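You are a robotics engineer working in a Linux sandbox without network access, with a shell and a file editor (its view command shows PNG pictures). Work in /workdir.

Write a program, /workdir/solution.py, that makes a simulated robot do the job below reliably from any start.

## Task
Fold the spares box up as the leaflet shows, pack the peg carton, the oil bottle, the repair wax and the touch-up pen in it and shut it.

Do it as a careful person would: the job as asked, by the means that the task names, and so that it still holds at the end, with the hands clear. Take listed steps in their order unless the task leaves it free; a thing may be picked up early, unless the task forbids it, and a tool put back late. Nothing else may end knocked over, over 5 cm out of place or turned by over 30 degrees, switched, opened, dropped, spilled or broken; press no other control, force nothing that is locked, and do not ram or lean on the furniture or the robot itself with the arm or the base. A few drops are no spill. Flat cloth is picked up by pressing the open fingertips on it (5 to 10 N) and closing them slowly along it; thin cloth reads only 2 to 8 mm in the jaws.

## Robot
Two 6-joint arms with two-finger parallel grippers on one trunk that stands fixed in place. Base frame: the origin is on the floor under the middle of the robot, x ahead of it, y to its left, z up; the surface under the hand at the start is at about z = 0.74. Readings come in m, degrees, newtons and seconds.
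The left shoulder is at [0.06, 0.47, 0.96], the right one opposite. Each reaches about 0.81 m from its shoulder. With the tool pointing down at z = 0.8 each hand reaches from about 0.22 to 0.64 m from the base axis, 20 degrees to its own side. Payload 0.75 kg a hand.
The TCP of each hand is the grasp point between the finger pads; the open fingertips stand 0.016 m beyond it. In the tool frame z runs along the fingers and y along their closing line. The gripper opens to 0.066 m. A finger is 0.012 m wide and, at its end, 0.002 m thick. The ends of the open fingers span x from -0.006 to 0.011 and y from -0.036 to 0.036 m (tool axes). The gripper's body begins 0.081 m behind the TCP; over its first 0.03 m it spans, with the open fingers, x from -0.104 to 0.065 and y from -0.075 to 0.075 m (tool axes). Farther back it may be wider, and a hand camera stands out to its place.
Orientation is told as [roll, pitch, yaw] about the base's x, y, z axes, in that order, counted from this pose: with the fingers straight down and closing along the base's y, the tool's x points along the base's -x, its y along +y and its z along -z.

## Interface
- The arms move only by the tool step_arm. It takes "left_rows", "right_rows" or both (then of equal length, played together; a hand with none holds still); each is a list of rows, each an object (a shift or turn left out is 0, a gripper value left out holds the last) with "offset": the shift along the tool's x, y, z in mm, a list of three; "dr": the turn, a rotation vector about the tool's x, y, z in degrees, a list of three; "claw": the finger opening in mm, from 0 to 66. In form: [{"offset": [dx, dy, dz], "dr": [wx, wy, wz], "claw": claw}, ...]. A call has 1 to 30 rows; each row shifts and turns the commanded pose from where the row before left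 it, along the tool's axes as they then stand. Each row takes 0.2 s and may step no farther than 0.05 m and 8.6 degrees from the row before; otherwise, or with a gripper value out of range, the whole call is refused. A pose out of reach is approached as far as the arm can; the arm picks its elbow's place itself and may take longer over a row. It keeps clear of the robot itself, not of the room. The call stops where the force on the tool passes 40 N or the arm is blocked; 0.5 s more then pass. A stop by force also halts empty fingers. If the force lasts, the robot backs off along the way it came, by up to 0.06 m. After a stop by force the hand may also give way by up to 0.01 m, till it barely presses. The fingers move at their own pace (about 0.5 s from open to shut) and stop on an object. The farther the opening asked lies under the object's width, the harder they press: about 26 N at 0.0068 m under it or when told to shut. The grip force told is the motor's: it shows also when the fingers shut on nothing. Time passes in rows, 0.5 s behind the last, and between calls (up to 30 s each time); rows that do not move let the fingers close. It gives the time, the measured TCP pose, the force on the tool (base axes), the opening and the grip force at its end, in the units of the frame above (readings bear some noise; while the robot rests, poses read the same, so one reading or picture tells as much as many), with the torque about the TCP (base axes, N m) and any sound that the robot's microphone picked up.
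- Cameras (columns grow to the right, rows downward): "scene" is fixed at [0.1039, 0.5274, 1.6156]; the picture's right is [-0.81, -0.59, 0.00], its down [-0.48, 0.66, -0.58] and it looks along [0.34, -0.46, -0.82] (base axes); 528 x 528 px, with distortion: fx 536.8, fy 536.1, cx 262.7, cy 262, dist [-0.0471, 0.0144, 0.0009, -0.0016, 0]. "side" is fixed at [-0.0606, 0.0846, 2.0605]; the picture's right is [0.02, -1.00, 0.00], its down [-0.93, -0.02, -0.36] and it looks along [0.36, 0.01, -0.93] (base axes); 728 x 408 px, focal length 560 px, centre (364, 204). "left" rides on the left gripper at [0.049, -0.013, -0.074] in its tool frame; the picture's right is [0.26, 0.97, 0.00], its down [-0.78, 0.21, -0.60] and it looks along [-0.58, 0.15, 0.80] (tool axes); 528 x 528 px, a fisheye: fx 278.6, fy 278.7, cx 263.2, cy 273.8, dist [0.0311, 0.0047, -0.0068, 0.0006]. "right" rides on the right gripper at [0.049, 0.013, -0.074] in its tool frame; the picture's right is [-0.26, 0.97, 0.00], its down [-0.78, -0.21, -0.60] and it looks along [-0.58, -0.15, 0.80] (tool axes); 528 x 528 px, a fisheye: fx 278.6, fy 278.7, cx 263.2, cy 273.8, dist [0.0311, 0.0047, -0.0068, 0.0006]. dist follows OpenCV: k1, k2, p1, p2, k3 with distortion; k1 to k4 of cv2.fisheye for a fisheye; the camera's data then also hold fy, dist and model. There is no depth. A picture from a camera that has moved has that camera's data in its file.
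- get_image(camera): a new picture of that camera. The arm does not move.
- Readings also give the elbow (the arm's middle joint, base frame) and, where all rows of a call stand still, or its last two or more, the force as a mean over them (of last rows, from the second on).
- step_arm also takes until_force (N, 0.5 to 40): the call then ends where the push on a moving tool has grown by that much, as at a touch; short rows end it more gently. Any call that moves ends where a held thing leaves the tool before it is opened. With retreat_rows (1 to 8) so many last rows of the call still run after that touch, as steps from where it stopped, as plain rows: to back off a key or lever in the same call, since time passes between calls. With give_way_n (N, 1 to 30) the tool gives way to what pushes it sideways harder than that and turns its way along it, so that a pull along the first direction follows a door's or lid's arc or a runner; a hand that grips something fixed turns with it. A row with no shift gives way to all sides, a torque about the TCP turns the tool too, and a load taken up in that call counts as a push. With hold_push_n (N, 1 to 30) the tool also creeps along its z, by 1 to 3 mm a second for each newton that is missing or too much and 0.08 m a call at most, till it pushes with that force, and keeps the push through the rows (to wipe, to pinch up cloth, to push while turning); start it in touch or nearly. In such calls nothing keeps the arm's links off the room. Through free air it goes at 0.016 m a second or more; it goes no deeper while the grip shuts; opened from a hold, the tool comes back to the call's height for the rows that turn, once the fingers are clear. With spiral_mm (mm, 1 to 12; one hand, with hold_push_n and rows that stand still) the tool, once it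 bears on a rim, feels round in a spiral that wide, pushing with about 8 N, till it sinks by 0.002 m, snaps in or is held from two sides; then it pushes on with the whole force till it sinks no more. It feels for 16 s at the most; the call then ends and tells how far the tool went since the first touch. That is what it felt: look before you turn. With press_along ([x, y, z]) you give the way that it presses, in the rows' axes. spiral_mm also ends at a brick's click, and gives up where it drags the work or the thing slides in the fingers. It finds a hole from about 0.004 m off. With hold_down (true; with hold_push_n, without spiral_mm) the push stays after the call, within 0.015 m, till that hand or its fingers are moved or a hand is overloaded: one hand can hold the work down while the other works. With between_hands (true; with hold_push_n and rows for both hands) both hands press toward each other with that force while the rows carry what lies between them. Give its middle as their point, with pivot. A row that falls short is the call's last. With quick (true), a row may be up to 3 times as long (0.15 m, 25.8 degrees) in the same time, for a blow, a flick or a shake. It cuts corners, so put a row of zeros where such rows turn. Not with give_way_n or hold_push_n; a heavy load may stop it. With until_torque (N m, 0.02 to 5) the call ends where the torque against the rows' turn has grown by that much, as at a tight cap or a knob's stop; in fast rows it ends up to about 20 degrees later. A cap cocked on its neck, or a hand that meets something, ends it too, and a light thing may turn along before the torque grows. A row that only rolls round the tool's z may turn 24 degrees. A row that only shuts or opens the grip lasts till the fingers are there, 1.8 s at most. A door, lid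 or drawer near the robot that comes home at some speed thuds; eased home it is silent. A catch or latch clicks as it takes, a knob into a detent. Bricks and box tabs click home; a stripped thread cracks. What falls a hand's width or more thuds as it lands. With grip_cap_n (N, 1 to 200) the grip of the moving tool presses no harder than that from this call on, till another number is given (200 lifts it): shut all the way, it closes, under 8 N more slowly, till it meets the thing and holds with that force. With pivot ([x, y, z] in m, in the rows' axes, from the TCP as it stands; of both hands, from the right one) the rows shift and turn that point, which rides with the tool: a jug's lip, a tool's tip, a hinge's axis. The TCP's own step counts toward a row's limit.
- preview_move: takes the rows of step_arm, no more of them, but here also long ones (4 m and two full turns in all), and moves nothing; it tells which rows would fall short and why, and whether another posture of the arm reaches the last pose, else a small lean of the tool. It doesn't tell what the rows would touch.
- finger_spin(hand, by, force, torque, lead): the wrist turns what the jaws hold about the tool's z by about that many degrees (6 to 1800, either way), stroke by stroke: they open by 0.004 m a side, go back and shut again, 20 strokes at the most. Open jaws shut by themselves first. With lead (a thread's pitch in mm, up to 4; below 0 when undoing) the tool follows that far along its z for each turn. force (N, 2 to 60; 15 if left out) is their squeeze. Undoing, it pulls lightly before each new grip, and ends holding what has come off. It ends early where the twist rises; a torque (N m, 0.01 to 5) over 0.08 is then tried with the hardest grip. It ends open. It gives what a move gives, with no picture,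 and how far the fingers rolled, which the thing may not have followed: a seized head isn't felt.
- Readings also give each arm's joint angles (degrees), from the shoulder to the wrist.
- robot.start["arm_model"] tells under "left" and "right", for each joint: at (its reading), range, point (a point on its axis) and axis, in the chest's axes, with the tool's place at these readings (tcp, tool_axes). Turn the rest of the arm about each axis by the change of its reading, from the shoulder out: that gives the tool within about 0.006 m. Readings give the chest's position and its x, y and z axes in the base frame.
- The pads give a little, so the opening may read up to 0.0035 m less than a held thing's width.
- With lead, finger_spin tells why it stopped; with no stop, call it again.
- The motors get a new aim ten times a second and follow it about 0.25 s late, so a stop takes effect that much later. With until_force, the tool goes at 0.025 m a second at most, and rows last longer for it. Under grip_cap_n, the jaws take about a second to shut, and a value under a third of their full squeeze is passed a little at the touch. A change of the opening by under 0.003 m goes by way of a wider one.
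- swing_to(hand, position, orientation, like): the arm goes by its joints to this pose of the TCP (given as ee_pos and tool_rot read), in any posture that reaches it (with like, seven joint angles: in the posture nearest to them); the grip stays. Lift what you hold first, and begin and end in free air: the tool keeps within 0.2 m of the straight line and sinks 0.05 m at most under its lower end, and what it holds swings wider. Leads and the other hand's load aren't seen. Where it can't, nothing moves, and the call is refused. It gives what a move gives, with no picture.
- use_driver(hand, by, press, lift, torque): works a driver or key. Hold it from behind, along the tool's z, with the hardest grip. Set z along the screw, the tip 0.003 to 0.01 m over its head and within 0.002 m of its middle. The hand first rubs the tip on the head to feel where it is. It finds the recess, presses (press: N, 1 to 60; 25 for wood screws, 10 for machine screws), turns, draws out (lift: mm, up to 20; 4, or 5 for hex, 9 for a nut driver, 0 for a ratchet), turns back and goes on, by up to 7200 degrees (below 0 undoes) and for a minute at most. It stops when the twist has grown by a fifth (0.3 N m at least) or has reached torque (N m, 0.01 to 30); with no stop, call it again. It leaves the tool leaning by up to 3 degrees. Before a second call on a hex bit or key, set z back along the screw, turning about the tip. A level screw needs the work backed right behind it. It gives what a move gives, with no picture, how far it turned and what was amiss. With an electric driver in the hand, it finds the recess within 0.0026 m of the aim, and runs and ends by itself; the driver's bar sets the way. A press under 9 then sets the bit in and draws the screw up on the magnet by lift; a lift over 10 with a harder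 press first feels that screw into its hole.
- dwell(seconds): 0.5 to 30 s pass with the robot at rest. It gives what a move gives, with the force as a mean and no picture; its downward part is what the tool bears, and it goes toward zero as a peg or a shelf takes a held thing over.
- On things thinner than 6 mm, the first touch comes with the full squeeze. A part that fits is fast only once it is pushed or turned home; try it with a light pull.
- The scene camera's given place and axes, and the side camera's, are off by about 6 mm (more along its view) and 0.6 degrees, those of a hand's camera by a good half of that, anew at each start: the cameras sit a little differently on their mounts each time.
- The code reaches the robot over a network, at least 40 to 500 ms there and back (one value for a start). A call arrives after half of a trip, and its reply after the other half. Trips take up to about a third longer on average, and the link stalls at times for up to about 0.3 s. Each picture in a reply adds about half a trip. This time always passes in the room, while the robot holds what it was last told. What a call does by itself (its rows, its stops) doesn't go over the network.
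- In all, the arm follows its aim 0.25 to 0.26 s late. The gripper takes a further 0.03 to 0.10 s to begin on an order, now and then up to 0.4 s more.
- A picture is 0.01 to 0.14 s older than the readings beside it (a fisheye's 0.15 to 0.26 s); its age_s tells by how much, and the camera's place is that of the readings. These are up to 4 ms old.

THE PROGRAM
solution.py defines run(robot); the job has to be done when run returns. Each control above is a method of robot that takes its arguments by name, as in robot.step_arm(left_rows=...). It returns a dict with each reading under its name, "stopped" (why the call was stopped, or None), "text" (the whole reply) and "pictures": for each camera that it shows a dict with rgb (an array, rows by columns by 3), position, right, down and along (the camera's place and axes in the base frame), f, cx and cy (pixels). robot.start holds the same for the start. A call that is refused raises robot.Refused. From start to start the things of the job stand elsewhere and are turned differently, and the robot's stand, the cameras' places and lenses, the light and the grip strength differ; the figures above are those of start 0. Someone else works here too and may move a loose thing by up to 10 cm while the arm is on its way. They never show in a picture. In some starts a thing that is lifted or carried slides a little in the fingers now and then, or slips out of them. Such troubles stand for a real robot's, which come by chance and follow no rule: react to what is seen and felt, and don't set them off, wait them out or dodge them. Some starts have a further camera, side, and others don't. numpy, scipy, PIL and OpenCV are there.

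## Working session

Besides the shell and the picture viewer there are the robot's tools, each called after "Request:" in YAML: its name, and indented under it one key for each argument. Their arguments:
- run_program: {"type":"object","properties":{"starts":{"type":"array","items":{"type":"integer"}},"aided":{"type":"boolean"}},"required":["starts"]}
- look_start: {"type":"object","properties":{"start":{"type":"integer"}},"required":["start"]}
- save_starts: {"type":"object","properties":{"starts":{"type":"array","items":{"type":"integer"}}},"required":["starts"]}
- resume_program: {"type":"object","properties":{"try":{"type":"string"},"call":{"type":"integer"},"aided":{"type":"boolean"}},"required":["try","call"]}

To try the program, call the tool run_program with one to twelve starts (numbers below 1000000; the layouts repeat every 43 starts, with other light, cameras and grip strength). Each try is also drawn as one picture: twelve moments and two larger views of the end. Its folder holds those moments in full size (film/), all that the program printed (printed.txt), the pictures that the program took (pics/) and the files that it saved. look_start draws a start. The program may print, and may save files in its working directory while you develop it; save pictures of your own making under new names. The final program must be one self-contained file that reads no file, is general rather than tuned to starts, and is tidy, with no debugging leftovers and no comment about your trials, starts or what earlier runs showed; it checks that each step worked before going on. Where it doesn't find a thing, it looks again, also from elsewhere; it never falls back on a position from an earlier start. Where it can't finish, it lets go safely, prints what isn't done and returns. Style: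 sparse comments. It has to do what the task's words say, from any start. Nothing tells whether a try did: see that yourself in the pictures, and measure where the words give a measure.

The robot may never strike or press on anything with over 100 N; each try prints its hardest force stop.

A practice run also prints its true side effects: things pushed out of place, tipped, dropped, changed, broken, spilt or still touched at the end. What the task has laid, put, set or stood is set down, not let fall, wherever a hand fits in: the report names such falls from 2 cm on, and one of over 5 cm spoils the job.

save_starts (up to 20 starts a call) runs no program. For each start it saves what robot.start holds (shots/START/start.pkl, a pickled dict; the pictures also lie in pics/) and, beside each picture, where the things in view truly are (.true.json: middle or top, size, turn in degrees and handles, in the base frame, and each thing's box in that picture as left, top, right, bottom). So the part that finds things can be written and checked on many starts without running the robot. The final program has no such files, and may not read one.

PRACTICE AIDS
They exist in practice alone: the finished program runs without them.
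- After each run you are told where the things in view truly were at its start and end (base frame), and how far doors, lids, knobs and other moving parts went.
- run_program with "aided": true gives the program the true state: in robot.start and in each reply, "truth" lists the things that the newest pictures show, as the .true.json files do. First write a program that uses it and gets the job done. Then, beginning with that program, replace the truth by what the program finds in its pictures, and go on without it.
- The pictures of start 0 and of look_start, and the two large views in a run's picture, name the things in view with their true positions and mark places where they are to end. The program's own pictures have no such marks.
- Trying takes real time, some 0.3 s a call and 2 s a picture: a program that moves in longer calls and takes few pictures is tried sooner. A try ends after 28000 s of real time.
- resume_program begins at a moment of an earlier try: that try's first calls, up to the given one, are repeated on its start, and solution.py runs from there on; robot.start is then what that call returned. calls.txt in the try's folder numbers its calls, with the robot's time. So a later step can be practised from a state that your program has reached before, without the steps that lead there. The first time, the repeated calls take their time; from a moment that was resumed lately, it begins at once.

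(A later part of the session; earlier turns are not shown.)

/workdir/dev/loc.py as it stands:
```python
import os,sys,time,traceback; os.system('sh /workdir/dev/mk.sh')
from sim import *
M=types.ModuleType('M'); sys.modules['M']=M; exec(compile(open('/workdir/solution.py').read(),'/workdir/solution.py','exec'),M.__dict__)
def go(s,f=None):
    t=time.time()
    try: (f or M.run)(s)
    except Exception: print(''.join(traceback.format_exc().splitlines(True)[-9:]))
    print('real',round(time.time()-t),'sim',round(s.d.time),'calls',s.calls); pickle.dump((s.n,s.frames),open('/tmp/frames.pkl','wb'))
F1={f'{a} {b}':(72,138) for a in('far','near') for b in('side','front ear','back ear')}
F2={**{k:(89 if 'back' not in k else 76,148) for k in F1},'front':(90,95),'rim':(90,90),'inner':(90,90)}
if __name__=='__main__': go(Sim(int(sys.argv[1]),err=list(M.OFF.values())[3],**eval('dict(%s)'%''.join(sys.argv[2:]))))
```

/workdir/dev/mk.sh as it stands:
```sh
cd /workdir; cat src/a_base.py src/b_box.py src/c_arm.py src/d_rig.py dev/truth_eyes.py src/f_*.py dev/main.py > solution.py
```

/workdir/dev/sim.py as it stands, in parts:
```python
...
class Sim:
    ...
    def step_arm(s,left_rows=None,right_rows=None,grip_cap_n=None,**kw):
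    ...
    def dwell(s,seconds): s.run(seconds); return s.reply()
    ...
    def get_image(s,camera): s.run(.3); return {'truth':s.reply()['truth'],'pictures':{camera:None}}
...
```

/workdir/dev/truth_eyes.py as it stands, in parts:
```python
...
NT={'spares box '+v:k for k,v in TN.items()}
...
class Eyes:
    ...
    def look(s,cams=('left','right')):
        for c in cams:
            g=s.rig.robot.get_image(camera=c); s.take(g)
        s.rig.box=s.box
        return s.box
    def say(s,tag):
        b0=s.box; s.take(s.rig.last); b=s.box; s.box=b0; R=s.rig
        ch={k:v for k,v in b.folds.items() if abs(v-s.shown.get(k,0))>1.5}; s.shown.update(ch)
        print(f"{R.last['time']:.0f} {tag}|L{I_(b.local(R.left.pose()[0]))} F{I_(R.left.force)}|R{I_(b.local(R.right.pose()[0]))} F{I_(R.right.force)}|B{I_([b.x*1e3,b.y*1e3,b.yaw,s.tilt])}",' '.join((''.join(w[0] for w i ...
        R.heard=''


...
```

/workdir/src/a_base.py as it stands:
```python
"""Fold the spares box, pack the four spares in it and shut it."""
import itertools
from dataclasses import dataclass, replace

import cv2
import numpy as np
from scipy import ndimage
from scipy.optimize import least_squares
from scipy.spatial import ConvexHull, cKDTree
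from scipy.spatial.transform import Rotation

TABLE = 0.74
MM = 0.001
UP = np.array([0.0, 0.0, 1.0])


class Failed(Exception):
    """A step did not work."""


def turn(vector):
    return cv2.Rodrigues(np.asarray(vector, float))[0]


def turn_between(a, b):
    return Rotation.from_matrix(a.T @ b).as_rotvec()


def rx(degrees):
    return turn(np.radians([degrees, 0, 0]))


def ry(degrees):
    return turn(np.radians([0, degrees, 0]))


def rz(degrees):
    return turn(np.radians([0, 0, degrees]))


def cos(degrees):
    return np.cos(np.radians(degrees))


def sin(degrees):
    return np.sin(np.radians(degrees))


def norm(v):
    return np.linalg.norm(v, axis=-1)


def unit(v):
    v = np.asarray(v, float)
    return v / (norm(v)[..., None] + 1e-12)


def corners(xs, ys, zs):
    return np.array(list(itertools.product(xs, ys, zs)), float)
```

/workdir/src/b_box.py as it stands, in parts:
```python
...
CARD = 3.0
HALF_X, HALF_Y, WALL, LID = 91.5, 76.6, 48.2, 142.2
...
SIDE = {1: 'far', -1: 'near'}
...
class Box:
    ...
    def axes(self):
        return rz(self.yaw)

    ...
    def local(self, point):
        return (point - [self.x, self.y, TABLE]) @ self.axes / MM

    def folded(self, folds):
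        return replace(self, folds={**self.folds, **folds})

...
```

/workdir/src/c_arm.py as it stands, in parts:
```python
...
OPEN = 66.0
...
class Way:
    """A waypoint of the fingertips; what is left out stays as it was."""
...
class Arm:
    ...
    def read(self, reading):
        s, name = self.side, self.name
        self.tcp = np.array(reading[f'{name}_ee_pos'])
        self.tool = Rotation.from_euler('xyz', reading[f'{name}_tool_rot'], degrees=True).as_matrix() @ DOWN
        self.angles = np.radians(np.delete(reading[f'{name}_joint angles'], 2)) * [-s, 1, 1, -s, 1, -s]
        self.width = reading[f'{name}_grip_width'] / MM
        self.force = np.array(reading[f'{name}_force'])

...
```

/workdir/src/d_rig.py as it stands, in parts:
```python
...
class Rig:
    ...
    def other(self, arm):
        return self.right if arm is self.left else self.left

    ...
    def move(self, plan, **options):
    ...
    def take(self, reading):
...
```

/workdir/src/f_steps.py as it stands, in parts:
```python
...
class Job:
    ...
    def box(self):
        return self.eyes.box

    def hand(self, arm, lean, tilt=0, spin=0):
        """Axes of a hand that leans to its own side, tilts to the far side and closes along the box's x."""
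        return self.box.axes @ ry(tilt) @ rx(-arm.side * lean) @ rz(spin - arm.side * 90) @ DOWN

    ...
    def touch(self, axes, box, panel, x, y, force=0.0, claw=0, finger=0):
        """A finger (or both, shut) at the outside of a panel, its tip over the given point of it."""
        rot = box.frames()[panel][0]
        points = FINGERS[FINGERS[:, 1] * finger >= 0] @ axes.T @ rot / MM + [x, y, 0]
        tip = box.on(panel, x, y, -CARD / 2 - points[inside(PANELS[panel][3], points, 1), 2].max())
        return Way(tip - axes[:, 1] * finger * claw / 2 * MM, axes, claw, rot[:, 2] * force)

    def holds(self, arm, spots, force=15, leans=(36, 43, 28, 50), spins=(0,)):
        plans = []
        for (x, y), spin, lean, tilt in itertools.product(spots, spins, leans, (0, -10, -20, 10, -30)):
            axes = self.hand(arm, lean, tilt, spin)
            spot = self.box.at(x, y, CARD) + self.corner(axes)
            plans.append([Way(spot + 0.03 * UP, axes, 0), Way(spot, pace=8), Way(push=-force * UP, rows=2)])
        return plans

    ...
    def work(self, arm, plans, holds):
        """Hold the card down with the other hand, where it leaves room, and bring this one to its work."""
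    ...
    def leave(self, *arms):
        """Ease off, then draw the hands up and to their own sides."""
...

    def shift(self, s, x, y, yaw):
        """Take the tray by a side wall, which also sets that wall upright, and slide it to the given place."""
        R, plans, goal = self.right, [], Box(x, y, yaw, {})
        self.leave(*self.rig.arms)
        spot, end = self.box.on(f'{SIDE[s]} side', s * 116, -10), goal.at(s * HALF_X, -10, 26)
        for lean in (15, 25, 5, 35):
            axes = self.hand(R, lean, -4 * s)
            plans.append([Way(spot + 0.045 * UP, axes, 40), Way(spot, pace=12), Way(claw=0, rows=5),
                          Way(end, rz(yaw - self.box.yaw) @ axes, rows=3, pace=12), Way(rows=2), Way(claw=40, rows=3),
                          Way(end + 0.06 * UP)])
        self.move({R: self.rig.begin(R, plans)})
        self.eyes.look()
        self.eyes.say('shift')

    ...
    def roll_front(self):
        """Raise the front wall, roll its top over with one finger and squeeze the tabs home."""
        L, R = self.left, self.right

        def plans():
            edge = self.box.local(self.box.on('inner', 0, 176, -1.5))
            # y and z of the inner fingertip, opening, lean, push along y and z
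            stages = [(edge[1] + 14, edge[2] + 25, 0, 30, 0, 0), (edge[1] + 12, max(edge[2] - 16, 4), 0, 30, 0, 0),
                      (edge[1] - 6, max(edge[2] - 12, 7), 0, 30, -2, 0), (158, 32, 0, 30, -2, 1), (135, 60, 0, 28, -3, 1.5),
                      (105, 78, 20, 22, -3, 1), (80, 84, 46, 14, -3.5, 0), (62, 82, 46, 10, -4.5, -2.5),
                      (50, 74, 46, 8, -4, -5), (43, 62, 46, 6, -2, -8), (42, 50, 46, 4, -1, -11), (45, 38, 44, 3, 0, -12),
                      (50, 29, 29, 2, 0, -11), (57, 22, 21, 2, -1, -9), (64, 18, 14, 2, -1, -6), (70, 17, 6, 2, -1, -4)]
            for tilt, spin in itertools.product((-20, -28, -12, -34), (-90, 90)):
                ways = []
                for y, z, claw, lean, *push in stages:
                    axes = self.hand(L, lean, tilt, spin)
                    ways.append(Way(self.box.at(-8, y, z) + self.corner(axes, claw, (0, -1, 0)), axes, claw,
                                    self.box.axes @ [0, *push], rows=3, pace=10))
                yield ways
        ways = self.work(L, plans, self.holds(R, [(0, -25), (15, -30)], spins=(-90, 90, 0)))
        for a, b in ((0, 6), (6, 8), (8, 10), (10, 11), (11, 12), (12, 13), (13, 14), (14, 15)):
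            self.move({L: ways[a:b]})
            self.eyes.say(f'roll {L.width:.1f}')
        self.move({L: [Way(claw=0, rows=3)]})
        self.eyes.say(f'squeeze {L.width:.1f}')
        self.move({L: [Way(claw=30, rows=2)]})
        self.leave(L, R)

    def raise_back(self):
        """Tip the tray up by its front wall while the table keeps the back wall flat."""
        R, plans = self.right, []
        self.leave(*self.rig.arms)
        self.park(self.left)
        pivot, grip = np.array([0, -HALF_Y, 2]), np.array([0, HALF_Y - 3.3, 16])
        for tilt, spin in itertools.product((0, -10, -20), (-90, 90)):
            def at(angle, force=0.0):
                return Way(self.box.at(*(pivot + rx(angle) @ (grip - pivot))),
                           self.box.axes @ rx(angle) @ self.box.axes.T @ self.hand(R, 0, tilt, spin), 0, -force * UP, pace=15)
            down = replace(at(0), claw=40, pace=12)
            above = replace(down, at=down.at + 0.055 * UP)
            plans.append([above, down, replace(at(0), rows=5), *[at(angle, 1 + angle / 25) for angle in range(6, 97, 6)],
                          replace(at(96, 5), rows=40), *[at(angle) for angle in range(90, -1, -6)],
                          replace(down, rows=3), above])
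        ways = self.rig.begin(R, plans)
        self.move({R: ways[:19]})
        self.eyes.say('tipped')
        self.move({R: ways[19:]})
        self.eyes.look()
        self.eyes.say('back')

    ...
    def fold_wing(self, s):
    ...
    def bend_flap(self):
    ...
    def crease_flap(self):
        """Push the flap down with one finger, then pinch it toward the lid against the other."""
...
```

Request:
resume_program:
  try: "030_start16"
  call: 104
  aided: true

```text
start 16: the program ran to its end; ended at 407 s after 56 calls; force stops 0; side effects: none; picture: runs/033_start16/film.png
truly, at the start (base frame, m): spares box middle [0.39, -0.015, 0.741], turned 166.0 degrees; peg carton middle [0.272, 0.236, 0.753], turned 25.0 degrees; spares box inside top [0.39, -0.017, 0.743], turned 166.0 degrees; oil bottle middle [0.418, 0.223, 0.753], turned -143.0 degrees; repair wax middle [0.542, 0.26, 0.751], turned 44.0 degrees; touch-up pen middle [0.552, 0.176, 0.748], turned 179.0 degrees; screw-in leg middle [0.35, 0.325, 0.789], turned -90.0 degrees; screw-in leg middle [0.35, 0.412, 0.789], turned -90.0 degrees; screw-in leg middle [0.26, 0.325, 0.789], turned -90.0 degrees; screw-in leg middle [0.26, 0.412, 0.789], turned -90.0 degrees; orange locking pin middle [0.44, 0.365, 0.759], turned -90.0 degrees; orange locking pin middle [0.44, 0.415, 0.759], turned -90.0 degrees; orange locking pin middle [0.49, 0.365, 0.759], turned -90.0 degrees; orange locking pin middle [0.49, 0.415, 0.759], turned -90.0 degrees; spares box right back ear middle [0.254, -0.084, 0.741], turned to 0.0 degrees (shut 90.0, open 0.0); spares box right side middle [0.278, 0.013, 0.741], turned to 0.0 degrees (shut 90.0, open 0.0)
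truly, at the end (base frame, m): spares box middle [0.371, -0.106, 0.741], turned 178.0 degrees; peg carton middle [0.272, 0.236, 0.753], turned 25.0 degrees; spares box inside top [0.371, -0.108, 0.743], turned 178.0 degrees; oil bottle middle [0.418, 0.223, 0.753], turned -143.0 degrees; repair wax middle [0.542, 0.26, 0.751], turned 44.0 degrees; touch-up pen middle [0.552, 0.176, 0.748], turned 179.0 degrees; spares box inner wall middle [0.373, -0.02, 0.797], turned to 43.6 degrees (shut 90.0, open 0.0); spares box wall top middle [0.374, 0.001, 0.782], turned to 55.5 degrees (shut 90.0, open 0.0); spares box left back ear middle [0.436, -0.189, 0.768], turned to 73.1 degrees (shut 90.0, open 0.0); spares box front wall middle [0.374, -0.014, 0.76], turned to 49.7 degrees (shut 90.0, open 0.0); spares box right front ear middle [0.309, -0.03, 0.767], turned to 88.4 degrees (shut 90.0, open 0.0); spares box back wall middle [0.367, -0.207, 0.742], turned to 0.1 degrees (shut 90.0, open 0.0); spares box left front ear middle [0.438, -0.031, 0.768], turned to 82.3 degrees (shut 90.0, open 0.0); spares box right back ear middle [0.302, -0.181, 0.767], turned to 80.9 degrees (shut 90.0, open 0.0); spares box lid middle [0.364, -0.302, 0.742], turned to -0.1 degrees (shut 90.0, open 0.0); spares box left side middle [0.464, -0.109, 0.766], turned to 84.2 degrees (shut 90.0, open 0.0)
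truly, parts that move: spares box right back ear turns from 90 (shut) to 0 (open) degrees: 0 at the start, 0 to 81.3 on the way, 80.9 at the end; spares box right side turns from 90 (shut) to 0 (open) degrees: 0 at the start, 0 to 90.1 on the way, 89.7 at the end; spares box left front ear turns from 90 (shut) to 0 (open) degrees: 72.5 at the start, 72.4 to 96.6 on the way, 82.3 at the end; spares box wall top turns from 90 (shut) to 0 (open) degrees: -0.1 at the start, -0.1 to 97.5 on the way, 55.5 at the end; spares box front wall turns from 90 (shut) to 0 (open) degrees: 0 at the start, 0 to 91 on the way, 49.7 at the end; spares box back wall turns from 90 (shut) to 0 (open) degrees: 0.2 at the start, -1.5 to 0.2 on the way, 0.1 at the end; spares box left back ear turns from 90 (shut) to 0 (open) degrees: 73.5 at the start, 73.1 to 73.5 on the way, 73.1 at the end; spares box inner wall turns from 90 (shut) to 0 (open) degrees: 0.1 at the start, 0.1 to 81.7 on the way, 43.6 at the end
292 shift|L29,97,126 F0,-1,0|R91,-8,85 F2,0,0|B400,-123,1,0 ffe72 nbe81 fbe74 fs85 nfe-11 ns76  
316 over|L-63,41,30 F1,-1,0|R1,-25,5 F2,2,17|B400,-123,1,0 nfe158  
319 ear|L-42,99,85 F0,-1,0|R1,-25,5 F1,3,16|B400,-123,1,0 nfe92 ns73  
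344 eased|L0,110,113 F0,1,0|R39,-110,112 F0,0,0|B400,-122,1,0 front9  
356 shift|L25,88,140 F0,0,0|R-91,-10,87 F0,-1,0|B371,-101,-1,0 ns87  
385 roll 45.4|L-9,99,86 F1,1,-2|R21,-32,4 F0,-2,15|B374,-103,-2,0 ffe88 rim8 front85 inner6 fs76  
388 roll 45.4|L-11,70,75 F1,2,3|R21,-32,4 F1,-1,14|B374,-103,-2,0 ffe97 rim36 front91 inner14 fs78 nfe102  
390 roll 46.2|L-12,66,43 F1,-2,3|R21,-32,4 F0,0,13|B374,-103,-2,0 ffe89 rim90 front86 inner17 fs89 nfe90 ns89  
392 roll 44.6|L-12,68,30 F1,-3,4|R21,-32,4 F1,0,13|B374,-103,-2,0 rim97 front88 inner32  
393 roll 29.3|L-15,64,22 F-2,1,1|R21,-32,4 F1,1,12|B374,-102,-2,0 inner49  
395 roll 21.3|L-14,67,19 F-1,0,4|R21,-33,4 F1,0,15|B374,-102,-2,0 inner61  
397 roll 18.6|L-14,68,19 F-2,2,3|R21,-33,4 F1,-1,14|B374,-102,-2,0 rim90 inner72  
399 roll 17.1|L-14,69,19 F-2,1,3|R21,-33,4 F1,0,13|B374,-102,-2,0 rim85 inner79  
401 squeeze 16.7|L-13,69,19 F-2,0,0|R21,-33,4 F1,-1,13|B374,-102,-2,0 rim84 inner82  
406 end|L-10,115,114 F1,-1,-1|R28,-103,113 F0,0,0|B371,-106,-2,0 ffe82 rim56 front50 inner44 fs84 nfe88 ns87
```

View /workdir/runs/033_start16/film.png

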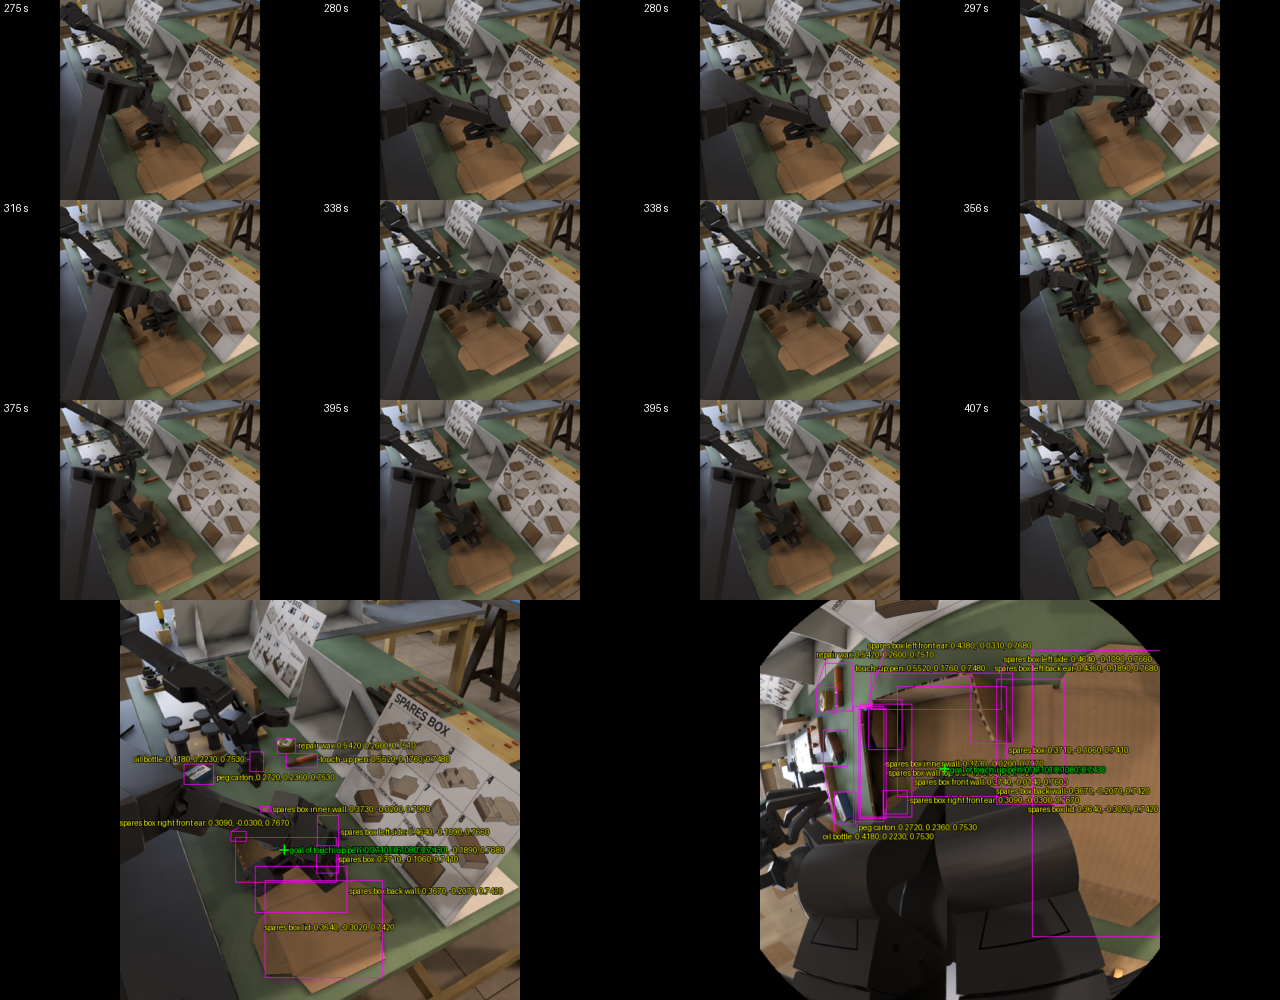

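```bash
cd /workdir; ls runs/033_start16/pics | grep png | tail -8; ls runs/033_start16/film; tail -n 22 runs/033_start16/calls.txt; cat dev/mont.py dev/u.py
```

```text
171_left.png
172_right.png
177_left.png
178_right.png
183_left.png
185_right.png
199_left.png
200_right.png
00_275s.png
01_280s.png
02_280s.png
03_297s.png
04_316s.png
05_338s.png
06_338s.png
07_356s.png
08_375s.png
09_395s.png
10_395s.png
11_407s.png
139 356.1 s get_image
140 356.5 s get_image
141 360.6 s step_arm
142 367.9 s step_arm
143 372.1 s step_arm
144 374.5 s step_arm
145 374.8 s get_image
146 375.2 s get_image
147 379.9 s step_arm
148 385.1 s step_arm
149 387.5 s step_arm
150 389.9 s step_arm
151 391.6 s step_arm
152 393.4 s step_arm
153 395.2 s step_arm
154 397.0 s step_arm
155 398.8 s step_arm
156 400.6 s step_arm
157 402.4 s step_arm
158 405.6 s step_arm
159 405.9 s get_image
160 406.3 s get_image
import sys
from PIL import Image, ImageDraw
out,cols,size=sys.argv[1],int(sys.argv[2]),int(sys.argv[3]); fs=sys.argv[4:]
ims=[Image.open(f).convert('RGB') for f in fs]
h=max(int(i.height*size/i.width) for i in ims)
W=Image.new('RGB',(cols*size,((len(fs)+cols-1)//cols)*h))
for k,(i,f) in enumerate(zip(ims,fs)):
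    i=i.resize((size,int(i.height*size/i.width)),Image.LANCZOS); ImageDraw.Draw(i).text((3,3),f.split('/')[-1],fill=(255,255,0))
    W.paste(i,((k%cols)*size,(k//cols)*h))
W.save(out)
import json,glob,os,pickle,numpy as np,cv2
from PIL import Image
def load(s): return pickle.load(open(f'/workdir/shots/{s}/start.pkl','rb'))
def truth(s):
    th={}
    for f in glob.glob(f'/workdir/shots/{s}/pics/*.true.json'):
        for t in json.load(open(f))['things']: th[t['name']]=t
    return th
def loadpic(path):
    p=json.load(open(path.replace('.png','.json')))
    for k in ['position','right','down','along','dist']:
        if k in p: p[k]=np.array(p[k],float)
    p['rgb']=np.array(Image.open(path).convert('RGB'))
    return p
def project(p,P):
    P=np.asarray(P,float); d=P-p['position']
    x,y,z=d@p['right'],d@p['down'],d@p['along']
    m=p.get('model'); k=p.get('dist')
    if m=='fisheye':
        r=np.hypot(x,y)+1e-12; t=np.arctan2(r,z); t2=t*t
        td=t*(1+t2*(k[0]+t2*(k[1]+t2*(k[2]+t2*k[3])))); a,b=x/r*td,y/r*td
    else:
        a,b=x/z,y/z
        if k is not None:
            r2=a*a+b*b; f=1+r2*(k[0]+r2*(k[1]+r2*k[4]))
            a,b=a*f+2*k[2]*a*b+k[3]*(r2+2*a*a),b*f+k[2]*(r2+2*b*b)+2*k[3]*a*b
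    return np.stack([p['f']*a+p['cx'],p.get('fy',p['f'])*b+p['cy']],-1)
def rect(p,c,yaw,xr,yr,z,res):
    xs=np.arange(xr[0],xr[1],res); ys=np.arange(yr[0],yr[1],res)
    Y,X=np.meshgrid(ys,xs); a=np.radians(yaw)
    P=np.stack([c[0]+X*np.cos(a)-Y*np.sin(a),c[1]+X*np.sin(a)+Y*np.cos(a),np.full_like(X,z)],-1)
    uv=project(p,P).astype(np.float32)
    return cv2.remap(p['rgb'],uv[...,0],uv[...,1],cv2.INTER_CUBIC)
```

```bash
cd /workdir; cp dev/main.py dev/main_b.py; cat > dev/main.py <<'E'


def run(robot):
    L=Arm('left',robot.start); F={}
    def show(tag,r):
        L.read(r)
        for t in r['truth']:
            if t['name'] in NT: F[NT[t['name']]]=t['now']
        print(tag,r['time'],'w',L.width,'gf',r['left_finger_force'],'z',round(L.tcp[2],4),'F',L.force,[F.get(k) for k in('front','rim','inner','far front ear','near front ear','far side','near side')],r['stopped'],{k:v for k,v in r.items() if k not in robot.start})
    def go(v,claw,n=3):
        o=(L.tool.T@np.array(v,float)/n).tolist(); show(f'{v} {claw}',robot.step_arm(left_rows=[{'offset':o,'claw':claw}]*n+[{'claw':claw}]*2))
    show('0',robot.start)
    for c in('left','right'): robot.get_image(camera=c)
    go([0,0,0],0)
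    for k in range(3):
        go([0,0,0],22); go([0,0,-5],22); go([0,0,0],0)
    for c in('left','right'): robot.get_image(camera=c)
    go([0,-4,0],0); go([0,8,0],0); go([0,-4,0],0)
    go([0,0,0],26)
E
sh dev/mk.sh
```

```text
(no output)
```

Request:
resume_program:
  try: "033_start16"
  call: 156
  aided: true

```text
start 16: the program ran to its end; ended at 429 s after 18 calls; force stops 0; side effects: spares is still touched; picture: runs/034_start16/film.png
truly, at the start (base frame, m): spares box middle [0.39, -0.015, 0.741], turned 166.0 degrees; peg carton middle [0.272, 0.236, 0.753], turned 25.0 degrees; spares box inside top [0.39, -0.017, 0.743], turned 166.0 degrees; oil bottle middle [0.418, 0.223, 0.753], turned -143.0 degrees; repair wax middle [0.542, 0.26, 0.751], turned 44.0 degrees; touch-up pen middle [0.552, 0.176, 0.748], turned 179.0 degrees; screw-in leg middle [0.35, 0.325, 0.789], turned -90.0 degrees; screw-in leg middle [0.35, 0.412, 0.789], turned -90.0 degrees; screw-in leg middle [0.26, 0.325, 0.789], turned -90.0 degrees; screw-in leg middle [0.26, 0.412, 0.789], turned -90.0 degrees; orange locking pin middle [0.44, 0.365, 0.759], turned -90.0 degrees; orange locking pin middle [0.44, 0.415, 0.759], turned -90.0 degrees; orange locking pin middle [0.49, 0.365, 0.759], turned -90.0 degrees; orange locking pin middle [0.49, 0.415, 0.759], turned -90.0 degrees; spares box right back ear middle [0.254, -0.084, 0.741], turned to 0.0 degrees (shut 90.0, open 0.0); spares box right side middle [0.278, 0.013, 0.741], turned to 0.0 degrees (shut 90.0, open 0.0)
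truly, at the end (base frame, m): spares box middle [0.375, -0.103, 0.741], turned 177.0 degrees; peg carton middle [0.272, 0.236, 0.753], turned 25.0 degrees; spares box inside top [0.375, -0.105, 0.743], turned 177.0 degrees; oil bottle middle [0.418, 0.223, 0.753], turned -143.0 degrees; repair wax middle [0.542, 0.26, 0.751], turned 44.0 degrees; touch-up pen middle [0.552, 0.176, 0.748], turned 179.0 degrees; spares box inner wall middle [0.379, -0.034, 0.767], turned to 102.8 degrees (shut 90.0, open 0.0); spares box front wall middle [0.379, -0.027, 0.766], turned to 89.6 degrees (shut 90.0, open 0.0); spares box wall top middle [0.379, -0.03, 0.79], turned to 76.1 degrees (shut 90.0, open 0.0); spares box right front ear middle [0.316, -0.027, 0.766], turned to 89.6 degrees (shut 90.0, open 0.0); spares box back wall middle [0.37, -0.204, 0.741], turned to 0.1 degrees (shut 90.0, open 0.0); spares box left back ear middle [0.437, -0.187, 0.766], turned to 73.3 degrees (shut 90.0, open 0.0); spares box left front ear middle [0.442, -0.033, 0.766], turned to 89.6 degrees (shut 90.0, open 0.0); spares box right back ear middle [0.306, -0.177, 0.766], turned to 81.1 degrees (shut 90.0, open 0.0); spares box left side middle [0.467, -0.108, 0.766], turned to 88.5 degrees (shut 90.0, open 0.0); spares box right side middle [0.283, -0.099, 0.766], turned to 88.5 degrees (shut 90.0, open 0.0)
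truly, parts that move: spares box right back ear turns from 90 (shut) to 0 (open) degrees: 0 at the start, 0 to 81.3 on the way, 81.1 at the end; spares box right side turns from 90 (shut) to 0 (open) degrees: 0 at the start, 0 to 90.1 on the way, 88.5 at the end; spares box left front ear turns from 90 (shut) to 0 (open) degrees: 72.5 at the start, 72.4 to 96.6 on the way, 89.6 at the end; spares box wall top turns from 90 (shut) to 0 (open) degrees: -0.1 at the start, -0.1 to 97.5 on the way, 76.1 at the end; spares box front wall turns from 90 (shut) to 0 (open) degrees: 0 at the start, 0 to 91 on the way, 89.6 at the end; spares box back wall turns from 90 (shut) to 0 (open) degrees: 0.2 at the start, -1.5 to 0.2 on the way, 0.1 at the end; spares box left back ear turns from 90 (shut) to 0 (open) degrees: 73.5 at the start, 73.3 to 73.5 on the way, 73.3 at the end; spares box inner wall turns from 90 (shut) to 0 (open) degrees: 0.1 at the start, 0.1 to 108.2 on the way, 102.8 at the end
0 400.6 w 16.7 gf 31.1 z 0.7776 F [-2.2 -0.4 -0.7] [88.6, 83.5, 81.7, 89.5, 89.5, 89.8, 89.8] None {}
[0, 0, 0] 0 403.3 w 15.8 gf 28.1 z 0.7777 F [-1.7  1.2 -1.2] [88.7, 80.7, 86.1, 89.5, 89.5, 89.7, 89.7] None {}
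[0, 0, 0] 22 405.2 w 22.0 gf 1.6 z 0.7798 F [ 0.7 -3.4 -0.5] [88.1, 79.1, 80.1, 89.5, 89.5, 89.6, 89.6] None {}
[0, 0, -5] 22 407.0 w 22.0 gf 1.1 z 0.7799 F [-2.4 -0.2  0.8] [88.0, 79.3, 78.3, 89.5, 89.5, 89.6, 89.6] None {}
[0, 0, 0] 0 409.2 w 16.0 gf 26.8 z 0.7798 F [-3.   3.   7.8] [89.4, 80.9, 84.6, 89.6, 90.3, 88.8, 88.6] None {}
[0, 0, 0] 22 411.2 w 22.4 gf 1.6 z 0.7799 F [ 0.3 -2.8  1.1] [88.1, 80.2, 76.6, 89.5, 89.4, 88.6, 88.5] None {}
[0, 0, -5] 22 413.0 w 22.599999999999998 gf 2.6 z 0.7797 F [-1.5  0.1  3.3] [88.1, 80.3, 76.3, 89.5, 89.5, 88.5, 88.5] None {}
[0, 0, 0] 0 415.0 w 16.5 gf 29.4 z 0.7794 F [-5.4  7.3  7.3] [89.3, 82.8, 81.8, 89.6, 90.4, 88.8, 88.7] None {}
[0, 0, 0] 22 416.8 w 22.599999999999998 gf 0.0 z 0.7794 F [-0.7  1.7  2.5] [88.1, 81.5, 76.5, 89.5, 89.4, 88.8, 88.7] None {}
[0, 0, -5] 22 419.1 w 22.599999999999998 gf 0.8 z 0.7755 F [-2.2  0.4  2.2] [88.4, 84.7, 75.6, 89.5, 89.5, 88.8, 88.8] None {}
[0, 0, 0] 0 421.1 w 16.299999999999997 gf 32.5 z 0.7752 F [-3.6  5.1  9.7] [89.0, 80.4, 86.1, 89.5, 89.9, 88.6, 88.5] None {}
[0, -4, 0] 0 423.7 w 16.0 gf 33.0 z 0.7752 F [-8.5 13.   7.8] [89.1, 79.1, 88.2, 89.5, 89.9, 88.6, 88.5] None {}
[0, 8, 0] 0 425.5 w 9.299999999999999 gf 33.1 z 0.7752 F [-1.2  2.7  6.8] [89.8, 69.8, 108.2, 89.6, 89.7, 88.4, 88.3] None {}
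[0, -4, 0] 0 427.3 w 8.399999999999999 gf 33.9 z 0.775 F [-4.8  8.2  5.6] [89.9, 72.5, 107.7, 89.6, 89.6, 88.4, 88.4] None {}
[0, 0, 0] 26 429.3 w 26.4 gf 0.1 z 0.7725 F [-2.1  2.1  0.9] [89.6, 76.0, 102.9, 89.6, 89.6, 88.5, 88.5] None {}
```

```bash
cd /workdir; python3 - <<'E'
p='src/f_steps.py'; s=open(p).read()
s=s.replace('''(50, 29, 29, 2, 0, -11), (57, 22, 21, 2, -1, -9), (64, 18, 14, 2, -1, -6), (70, 17, 6, 2, -1, -4)]''','''(50, 27, 30, 2, 0, -11), (54, 18, 25, 1, 0, -10), (56, 11, 23, 0, 0, -7), (74, 11, 0, 0, 0, -6)]''')
a=s.index("        for a, b in ((0, 6)"); b=s.index("    def raise_back")
s=s[:a]+'''        self.move({L: ways[:-3]})
        for way in ways[-3:]:
            self.move({L: [way]})
            self.eyes.say(f'roll {L.width:.1f}')
        for force in (4, 6, 8, 8, 8, 8):
            if L.width < 11.5:
                break
            self.move({L: [Way(push=self.box.axes @ [0, side * force, -5], rows=3) for side in (-1, 1, 1, 0)]})
            self.eyes.say(f'rock {L.width:.1f}')
        print(self.rig.last['text'][-300:])
        self.leave(L, R)

'''+s[b:]
open(p,'w').write(s)
E
cat > dev/main.py <<'E'


def run(robot):
    j=Job(robot); j.eyes.look(('scene','side','left','right')); L,R=j.left,j.right; j.box.folds.setdefault('near side',87)
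    j.roll_front(); j.eyes.look(); j.eyes.say('end')
    if j.box.folds['inner']<80: return
    j.raise_back(); j.leave(L,R); j.eyes.look(('scene','side','left','right'))
E
sh dev/mk.sh
```

```text
(no output)
```

Request:
resume_program:
  try: "033_start16"
  call: 140
  aided: true

```text
start 16: the program crashed; ended at 415 s after 23 calls; force stops 1, the hardest at 40 N; side effects: spares front is still touched; spares inner is still touched; picture: runs/035_start16/film.png
truly, at the start (base frame, m): spares box middle [0.39, -0.015, 0.741], turned 166.0 degrees; peg carton middle [0.272, 0.236, 0.753], turned 25.0 degrees; spares box inside top [0.39, -0.017, 0.743], turned 166.0 degrees; oil bottle middle [0.418, 0.223, 0.753], turned -143.0 degrees; repair wax middle [0.542, 0.26, 0.751], turned 44.0 degrees; touch-up pen middle [0.552, 0.176, 0.748], turned 179.0 degrees; screw-in leg middle [0.35, 0.325, 0.789], turned -90.0 degrees; screw-in leg middle [0.35, 0.412, 0.789], turned -90.0 degrees; screw-in leg middle [0.26, 0.325, 0.789], turned -90.0 degrees; screw-in leg middle [0.26, 0.412, 0.789], turned -90.0 degrees; orange locking pin middle [0.44, 0.365, 0.759], turned -90.0 degrees; orange locking pin middle [0.44, 0.415, 0.759], turned -90.0 degrees; orange locking pin middle [0.49, 0.365, 0.759], turned -90.0 degrees; orange locking pin middle [0.49, 0.415, 0.759], turned -90.0 degrees; spares box right back ear middle [0.254, -0.084, 0.741], turned to 0.0 degrees (shut 90.0, open 0.0); spares box right side middle [0.278, 0.013, 0.741], turned to 0.0 degrees (shut 90.0, open 0.0)
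truly, at the end (base frame, m): spares box middle [0.369, -0.183, 0.849], turned 179.0 degrees; peg carton middle [0.272, 0.236, 0.753], turned 25.0 degrees; spares box inside top [0.369, -0.185, 0.848], turned 179.0 degrees; oil bottle middle [0.418, 0.223, 0.753], turned -143.0 degrees; repair wax middle [0.542, 0.26, 0.751], turned 44.0 degrees; touch-up pen middle [0.552, 0.176, 0.748], turned 179.0 degrees; spares box inner wall middle [0.369, -0.181, 0.924], turned to 101.7 degrees (shut 90.0, open 0.0); spares box front wall middle [0.369, -0.178, 0.929], turned to 90.5 degrees (shut 90.0, open 0.0); spares box wall top middle [0.368, -0.202, 0.935], turned to 78.7 degrees (shut 90.0, open 0.0); spares box left front ear middle [0.432, -0.181, 0.926], turned to 90.0 degrees (shut 90.0, open 0.0); spares box right front ear middle [0.306, -0.178, 0.926], turned to 90.0 degrees (shut 90.0, open 0.0); spares box left side middle [0.46, -0.208, 0.858], turned to 88.4 degrees (shut 90.0, open 0.0); spares box right side middle [0.276, -0.204, 0.858], turned to 88.8 degrees (shut 90.0, open 0.0); spares box left back ear middle [0.433, -0.237, 0.784], turned to 77.1 degrees (shut 90.0, open 0.0); spares box right back ear middle [0.302, -0.233, 0.786], turned to 80.5 degrees (shut 90.0, open 0.0); spares box back wall middle [0.368, -0.227, 0.759], turned to 19.3 degrees (shut 90.0, open 0.0)
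truly, parts that move: spares box right back ear turns from 90 (shut) to 0 (open) degrees: 0 at the start, 0 to 81.3 on the way, 80.5 at the end; spares box right side turns from 90 (shut) to 0 (open) degrees: 0 at the start, 0 to 90.1 on the way, 88.8 at the end; spares box left front ear turns from 90 (shut) to 0 (open) degrees: 72.5 at the start, 72.4 to 96 on the way, 90 at the end; spares box wall top turns from 90 (shut) to 0 (open) degrees: -0.1 at the start, -0.1 to 97.2 on the way, 78.7 at the end; spares box front wall turns from 90 (shut) to 0 (open) degrees: 0 at the start, 0 to 90.6 on the way, 90.5 at the end; spares box back wall turns from 90 (shut) to 0 (open) degrees: 0.2 at the start, -1.5 to 19.3 on the way, 19.3 at the end; spares box left back ear turns from 90 (shut) to 0 (open) degrees: 73.5 at the start, 73.2 to 77.1 on the way, 77.1 at the end; spares box inner wall turns from 90 (shut) to 0 (open) degrees: 0.1 at the start, 0.1 to 110 on the way, 101.7 at the end
386 roll 25.5|L-12,66,11 F2,-7,4|R-1,-17,7 F0,1,14|B372,-104,-2,0 ns90 nbe81 nfe90 ffe90 rim96 front89 inner63 fs90 fbe73  
388 roll 24.5|L-12,66,10 F-2,0,10|R-1,-18,7 F1,0,12|B372,-103,-2,0   
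390 roll 8.2|L-12,73,11 F-2,0,0|R-2,-16,7 F0,1,14|B373,-105,-2,0 rim70 inner110  
ht_finger_force: 25.6
right_joint angles: [31.1, 37.8, 0.0, 117.0, 96.5, 40.9, -148.4]
right_elbow: [0.2581, -0.3511, 1.1601]
left joints allow a turn about the tool's z of: [240.0, -110.0]
chest position: [-0.0003, -0.0, 0.9599]
chest axes: [[1.0, 0.0, 0.0002], [0.0, 1.0, 0.0], [-0.0002, 0.0, 1.0]]
393 end|L-11,115,112 F-2,4,-1|R2,-105,111 F-1,0,0|B373,-105,-2,0 rim78 inner101 fs85  
Traceback (most recent call last):
  File "solution.py", line 848, in run
    j.raise_back(); j.leave(L,R); j.eyes.look(('scene','side','left','right'))
    ~~~~~~~~~~~~^^
  File "solution.py", line 725, in raise_back
    self.move({R: ways[:19]})
    ~~~~~~~~~^^^^^^^^^^^^^^^^
  File "solution.py", line 420, in move
    self.take(self.robot.step_arm(**rows, **options))
    ~~~~~~~~~^^^^^^^^^^^^^^^^^^^^^^^^^^^^^^^^^^^^^^^^
  File "solution.py", line 434, in take
    raise Failed(reading['stopped'] or short[0])
<run_path>.Failed: stopped in row 10 (right hand): the force on the tool passed its limit at 40 N (the readings are from after the stop); the commanded pose is now the measured one
```

```bash
cd /workdir
python3 - <<'E'
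p='src/f_steps.py'; s=open(p).read()
s=s.replace("        print(self.rig.last['text'][-300:])\n","")
s=s.replace('''    def shift(self,''','''    def pinch_ear(self, s, end):
        """Push the ear on in and pinch it toward its side wall, so that it springs back square."""
        arm = self.left if end > 0 else self.right
        side, name = f'{SIDE[s]} side', f"{SIDE[s]} {'front' if end > 0 else 'back'} ear"

        def plans():
            first = self.box.folds[name] - 16
            for lean, tilt in itertools.product((25, 18, 32, 10, 40, 47), (0, -5)):
                def at(angle, force=0.0):
                    box = self.box.folded({name: angle, side: 90})
                    way = self.touch(self.hand(arm, lean, tilt), box, name, s * 112, end * 110, force, 0, -s * arm.side)
                    claw = HALF_X + CARD / 2 - s * box.local(way.at)[0] + np.interp(angle, (105, 135), (20, 0))
                    return replace(way, at=way.at + box.axes[:, 0] * s * claw / 2 * MM, claw=claw)
                outside = at(first)
                yield [replace(outside, at=outside.at + 0.05 * UP), replace(outside, pace=12),
                       *[at(angle, np.interp(angle, (first + 8, 120, 135, 145), (0, 4, 4, 0)))
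                         for angle in np.linspace(first + 8, 158, 14)],
                       replace(at(125), rows=3), replace(at(100), rows=2), at(75), Way(at(75).at + 0.06 * UP)]
        spots = [(0, -30 * end), (-20, -45 * end)]
        ways = self.work(arm, plans, self.holds(self.rig.other(arm), spots, 18, spins=(0, 90, -90)))
        self.move({arm: ways[:-4]})
        self.rig.dwell(4)
        self.eyes.say(f'over {arm.claw:.1f} {arm.width:.1f}')
        self.move({arm: ways[-4:]})
        self.eyes.look()
        self.eyes.say('pinched')

    def shift(self,''')
s=s.replace("at(angle, 1 + angle / 25)","at(angle, 3 + angle / 25)").replace("replace(at(96, 5), rows=40)","replace(at(96, 7), rows=40)")
s=s.replace('''        self.move({R: ways[:19]})
        self.eyes.say('tipped')''','''        for a, b in ((0, 6), (6, 10), (10, 14), (14, 19)):
            self.move({R: ways[a:b]})
            self.eyes.take(self.rig.robot.get_image(camera='scene')); self.eyes.say(f'tipped {R.width:.1f}')''')
open(p,'w').write(s)
E
cat > dev/main.py <<'E'


def run(robot):
    j=Job(robot); j.eyes.look(('scene','side','left','right')); L,R=j.left,j.right; j.box.folds.setdefault('near side',87)
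    j.pinch_ear(1,-1); j.pinch_ear(-1,-1)
    j.raise_back(); j.leave(L,R); j.eyes.look(('scene','side','left','right')); j.eyes.say('end')
E
python3 dev/loc.py 16 "box=(.373,-.105,-2),folds=F2,mu_c=.7"; grep -n "39[0-9]\.. s" runs/035_start16/calls.txt
```

```text
27 over 18.4 19.4|L-2,16,10 F-1,1,21|R83,-60,18 F-1,-4,0|B375,-98,0,4 front89 rim91 inner90 back-2 fs89 ffe90 fbe139 ns89 nfe90 nbe77  
30 pinched|L-3,15,10 F-1,0,20|R82,-101,81 F1,1,-2|B374,-97,0,4 fbe86  
42 over 18.4 19.8|L-3,11,6 F-1,0,18|R-83,-53,18 F-4,-7,3|B372,-93,-2,0 back0 fbe84 nbe146  
45 pinched|L-3,11,6 F-1,0,18|R-81,-98,81 F1,2,-4|B372,-92,-2,0 nbe86  
63 tipped 8.7|L-18,262,170 F0,0,0|R0,64,70 F1,1,0|B370,-104,-2,18 back13 lid6 fbe82 nbe83  
66 tipped 8.6|L-16,279,170 F0,0,0|R0,44,120 F1,2,2|B369,-122,-2,43 back37 fbe85 nbe85  
69 tipped 8.7|L-15,307,170 F0,0,0|R0,15,147 F1,1,5|B368,-150,-1,67 back65 lid2 fbe88 nbe88  
81 tipped 8.6|L-18,337,170 F0,0,0|R0,-15,152 F2,3,9|B368,-180,-2,92 back90 fbe90 nbe90  
91 back|L-20,249,170 F0,0,0|R0,73,71 F0,0,0|B372,-92,-2,0 back45 lid0 fbe86 nbe86  
95 end|L-19,249,191 F0,0,1|R7,-110,110 F2,1,-2|B372,-92,-2,0   
real 8 sim 96 calls 20
156:156 393.1 s step_arm
157:157 393.4 s get_image
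158:158 393.8 s get_image
159:159 396.7 s step_arm
160:160 399.1 s step_arm
```

```bash
cd /workdir; python3 - <<'E'
p='src/f_steps.py'; s=open(p).read()
s=s.replace("s * 112, end * 110, force, 0, -s * arm.side)","s * 110, end * 114, force, 0, -s * arm.side)")
s=s.replace("np.interp(angle, (105, 135), (20, 0))","np.interp(angle, (115, 140), (18, 0))")
s=s.replace("return replace(way, at=way.at + box.axes[:, 0] * s * claw / 2 * MM, claw=claw)","""return replace(way, at=way.at + box.axes[:, 0] * s * claw / 2 * MM, claw=min(claw, OPEN),
                                   push=box.axes @ (way.push @ box.axes * [angle < 135, 1, 0]))""")
s=s.replace("np.interp(angle, (first + 8, 120, 135, 145), (0, 4, 4, 0))","np.interp(angle, (first + 8, 120, 150), (0, 4, 7))")
open(p,'w').write(s)
E
python3 dev/loc.py 16 "box=(.373,-.105,-2),folds=F2,mu_c=.7" | head -5
```

```text
28 over 19.9 20.9|L-1,17,11 F-1,1,21|R83,-45,18 F-1,-4,0|B373,-100,-1,5 front89 rim91 inner90 back-2 fs89 ffe90 fbe151 ns89 nfe90 nbe77  
30 pinched|L-2,16,10 F-1,0,20|R83,-99,79 F1,0,-1|B372,-99,-2,4 fbe88  
42 over 19.9 21.0|L-2,11,6 F-1,-1,18|R-83,-48,17 F-2,-5,-1|B371,-93,-3,0 back0 fbe86 nbe150  
45 pinched|L-2,11,6 F-1,0,18|R-78,-100,78 F1,2,-4|B371,-93,-3,0 nbe87  
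63 tipped 8.7|L-21,261,170 F0,0,0|R0,65,70 F1,1,0|B368,-105,-3,19 back13 lid6 fbe84 nbe84  
```

Request:
resume_program:
  try: "035_start16"
  call: 158
  aided: true

```text
start 16: the program ran to its end; ended at 494 s after 42 calls; force stops 0; side effects: none; picture: runs/036_start16/film.png
truly, at the start (base frame, m): spares box middle [0.39, -0.015, 0.741], turned 166.0 degrees; peg carton middle [0.272, 0.236, 0.753], turned 25.0 degrees; spares box inside top [0.39, -0.017, 0.743], turned 166.0 degrees; oil bottle middle [0.418, 0.223, 0.753], turned -143.0 degrees; repair wax middle [0.542, 0.26, 0.751], turned 44.0 degrees; touch-up pen middle [0.552, 0.176, 0.748], turned 179.0 degrees; screw-in leg middle [0.35, 0.325, 0.789], turned -90.0 degrees; screw-in leg middle [0.35, 0.412, 0.789], turned -90.0 degrees; screw-in leg middle [0.26, 0.325, 0.789], turned -90.0 degrees; screw-in leg middle [0.26, 0.412, 0.789], turned -90.0 degrees; orange locking pin middle [0.44, 0.365, 0.759], turned -90.0 degrees; orange locking pin middle [0.44, 0.415, 0.759], turned -90.0 degrees; orange locking pin middle [0.49, 0.365, 0.759], turned -90.0 degrees; orange locking pin middle [0.49, 0.415, 0.759], turned -90.0 degrees; spares box right back ear middle [0.254, -0.084, 0.741], turned to 0.0 degrees (shut 90.0, open 0.0); spares box right side middle [0.278, 0.013, 0.741], turned to 0.0 degrees (shut 90.0, open 0.0)
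truly, at the end (base frame, m): spares box middle [0.372, -0.107, 0.741], turned 178.0 degrees; peg carton middle [0.272, 0.236, 0.753], turned 25.0 degrees; spares box inside top [0.372, -0.108, 0.743], turned 178.0 degrees; oil bottle middle [0.418, 0.223, 0.753], turned -143.0 degrees; repair wax middle [0.542, 0.26, 0.751], turned 44.0 degrees; touch-up pen middle [0.552, 0.176, 0.748], turned 179.0 degrees; spares box lid middle [0.365, -0.276, 0.817], turned to -0.4 degrees (shut 90.0, open 0.0); spares box back wall middle [0.368, -0.202, 0.757], turned to 39.4 degrees (shut 90.0, open 0.0); spares box left lid wing middle [0.47, -0.282, 0.819], turned to 1.1 degrees (shut 90.0, open 0.0); spares box left back ear middle [0.433, -0.182, 0.765], turned to 91.6 degrees (shut 90.0, open 0.0); spares box lid flap middle [0.362, -0.346, 0.874], turned to 0.2 degrees (shut 90.0, open 0.0); spares box right back ear middle [0.305, -0.176, 0.765], turned to 92.9 degrees (shut 90.0, open 0.0); spares box right lid wing middle [0.26, -0.274, 0.819], turned to 1.0 degrees (shut 90.0, open 0.0); spares box left side middle [0.463, -0.11, 0.766], turned to 91.5 degrees (shut 90.0, open 0.0); spares box right side middle [0.281, -0.103, 0.766], turned to 90.0 degrees (shut 90.0, open 0.0); spares box wall top middle [0.375, -0.033, 0.79], turned to 89.5 degrees (shut 90.0, open 0.0)
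truly, parts that move: spares box right back ear turns from 90 (shut) to 0 (open) degrees: 0 at the start, 0 to 159.3 on the way, 92.9 at the end; spares box right side turns from 90 (shut) to 0 (open) degrees: 0 at the start, 0 to 90.1 on the way, 90 at the end; spares box right front ear turns from 90 (shut) to 0 (open) degrees: 91.2 at the start, 89.5 to 92.2 on the way, 89.6 at the end; spares box left front ear turns from 90 (shut) to 0 (open) degrees: 72.4 at the start, 72.4 to 96 on the way, 89.6 at the end; spares box wall top turns from 90 (shut) to 0 (open) degrees: 1.2 at the start, 1.2 to 97.2 on the way, 89.5 at the end; spares box front wall turns from 90 (shut) to 0 (open) degrees: 8.9 at the start, 8.9 to 90.5 on the way, 89.4 at the end; spares box inner wall turns from 90 (shut) to 0 (open) degrees: 0.1 at the start, 0.1 to 110 on the way, 89.6 at the end; spares box back wall turns from 90 (shut) to 0 (open) degrees: -0.4 at the start, -0.8 to 90.8 on the way, 39.4 at the end
420 over 19.9 19.9|L3,19,17 F2,-3,24|R83,-32,20 F2,0,-1|B372,-104,-3,0 rim95 front89 inner84 nfe90 fbe158 nbe81 ffe90 ns90 fs92 click, click 
423 pinched|L3,19,17 F2,-3,24|R87,-93,81 F1,1,0|B372,-104,-3,0 fbe93  
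436 over 19.9 20.3|L3,19,17 F1,-3,25|R-83,-33,21 F1,0,0|B372,-103,-2,0 nbe159  
439 pinched|L3,19,17 F0,-2,24|R-81,-93,83 F0,0,0|B372,-103,-2,0 nbe94  
459 tipped 8.4|L-21,263,174 F0,0,-1|R0,66,70 F0,0,2|B372,-118,-2,21 inner86 back14  
462 tipped 8.6|L-19,284,174 F1,1,0|R0,46,119 F0,-1,2|B370,-139,-2,44 back37  
465 tipped 8.6|L-12,311,174 F0,0,0|R1,19,144 F0,0,2|B367,-166,-1,67 back67  
477 tipped 8.7|L-13,342,174 F0,0,0|R1,-11,151 F0,-2,8|B367,-197,-1,91 fbe97 back91 nbe97  
488 back|L-20,252,174 F0,0,0|R0,76,68 F-2,-1,0|B372,-107,-2,0 rim90 inner90 fbe92 back39 nbe93  
493 end|L-21,251,198 F0,2,0|R7,-111,112 F1,0,0|B372,-107,-2,0
```

```bash
cd /workdir
cat > dev/main.py <<'E'


def run(robot):
    j=Job(robot); j.eyes.look(('scene','side','left','right')); L,R=j.left,j.right; j.box.folds.setdefault('near side',87)
    j.fold_wing(1); j.fold_wing(-1); j.bend_flap(); j.crease_flap(); j.leave(R); j.eyes.look(('scene','side','left','right')); j.eyes.say('end')
E
python3 dev/loc.py 16 "box=(.373,-.105,-2),folds={**F2,'back':(39,80),'far back ear':(92,165),'near back ear':(92,165)}"; tail -n 6 runs/036_start16/calls.txt
```

```text
why 0 [ 0.495 -0.343  0.856] unreach21
why 1 [ 0.491 -0.344  0.857] unreach20 oth201@92% obs1@0% plat101@71% tab81@6% bend33@74%
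why 2 [ 0.486 -0.346  0.858] unreach20 oth201@92% obs6@1% plat109@71% tab85@6% bend42@68%
  File "/workdir/solution.py", line 408, in begin
    _, index, steps = self.choose(arm, plans, self.swept(self.other(arm)), *others)
                      ~~~~~~~~~~~^^^^^^^^^^^^^^^^^^^^^^^^^^^^^^^^^^^^^^^^^^^^^^^^^^
  File "/workdir/solution.py", line 491, in _why
    try: return _choose(self,arm,plans,*a,**k)
                ~~~~~~~^^^^^^^^^^^^^^^^^^^^^^^
  File "/workdir/solution.py", line 380, in choose
    raise Failed(f'the {arm.name} hand has no free way')
M.Failed: the right hand has no free way

real 3 sim 13 calls 3
195 488.7 s get_image
196 492.6 s step_arm
197 492.9 s get_image
198 493.3 s get_image
199 493.7 s get_image
200 494.2 s get_image
```

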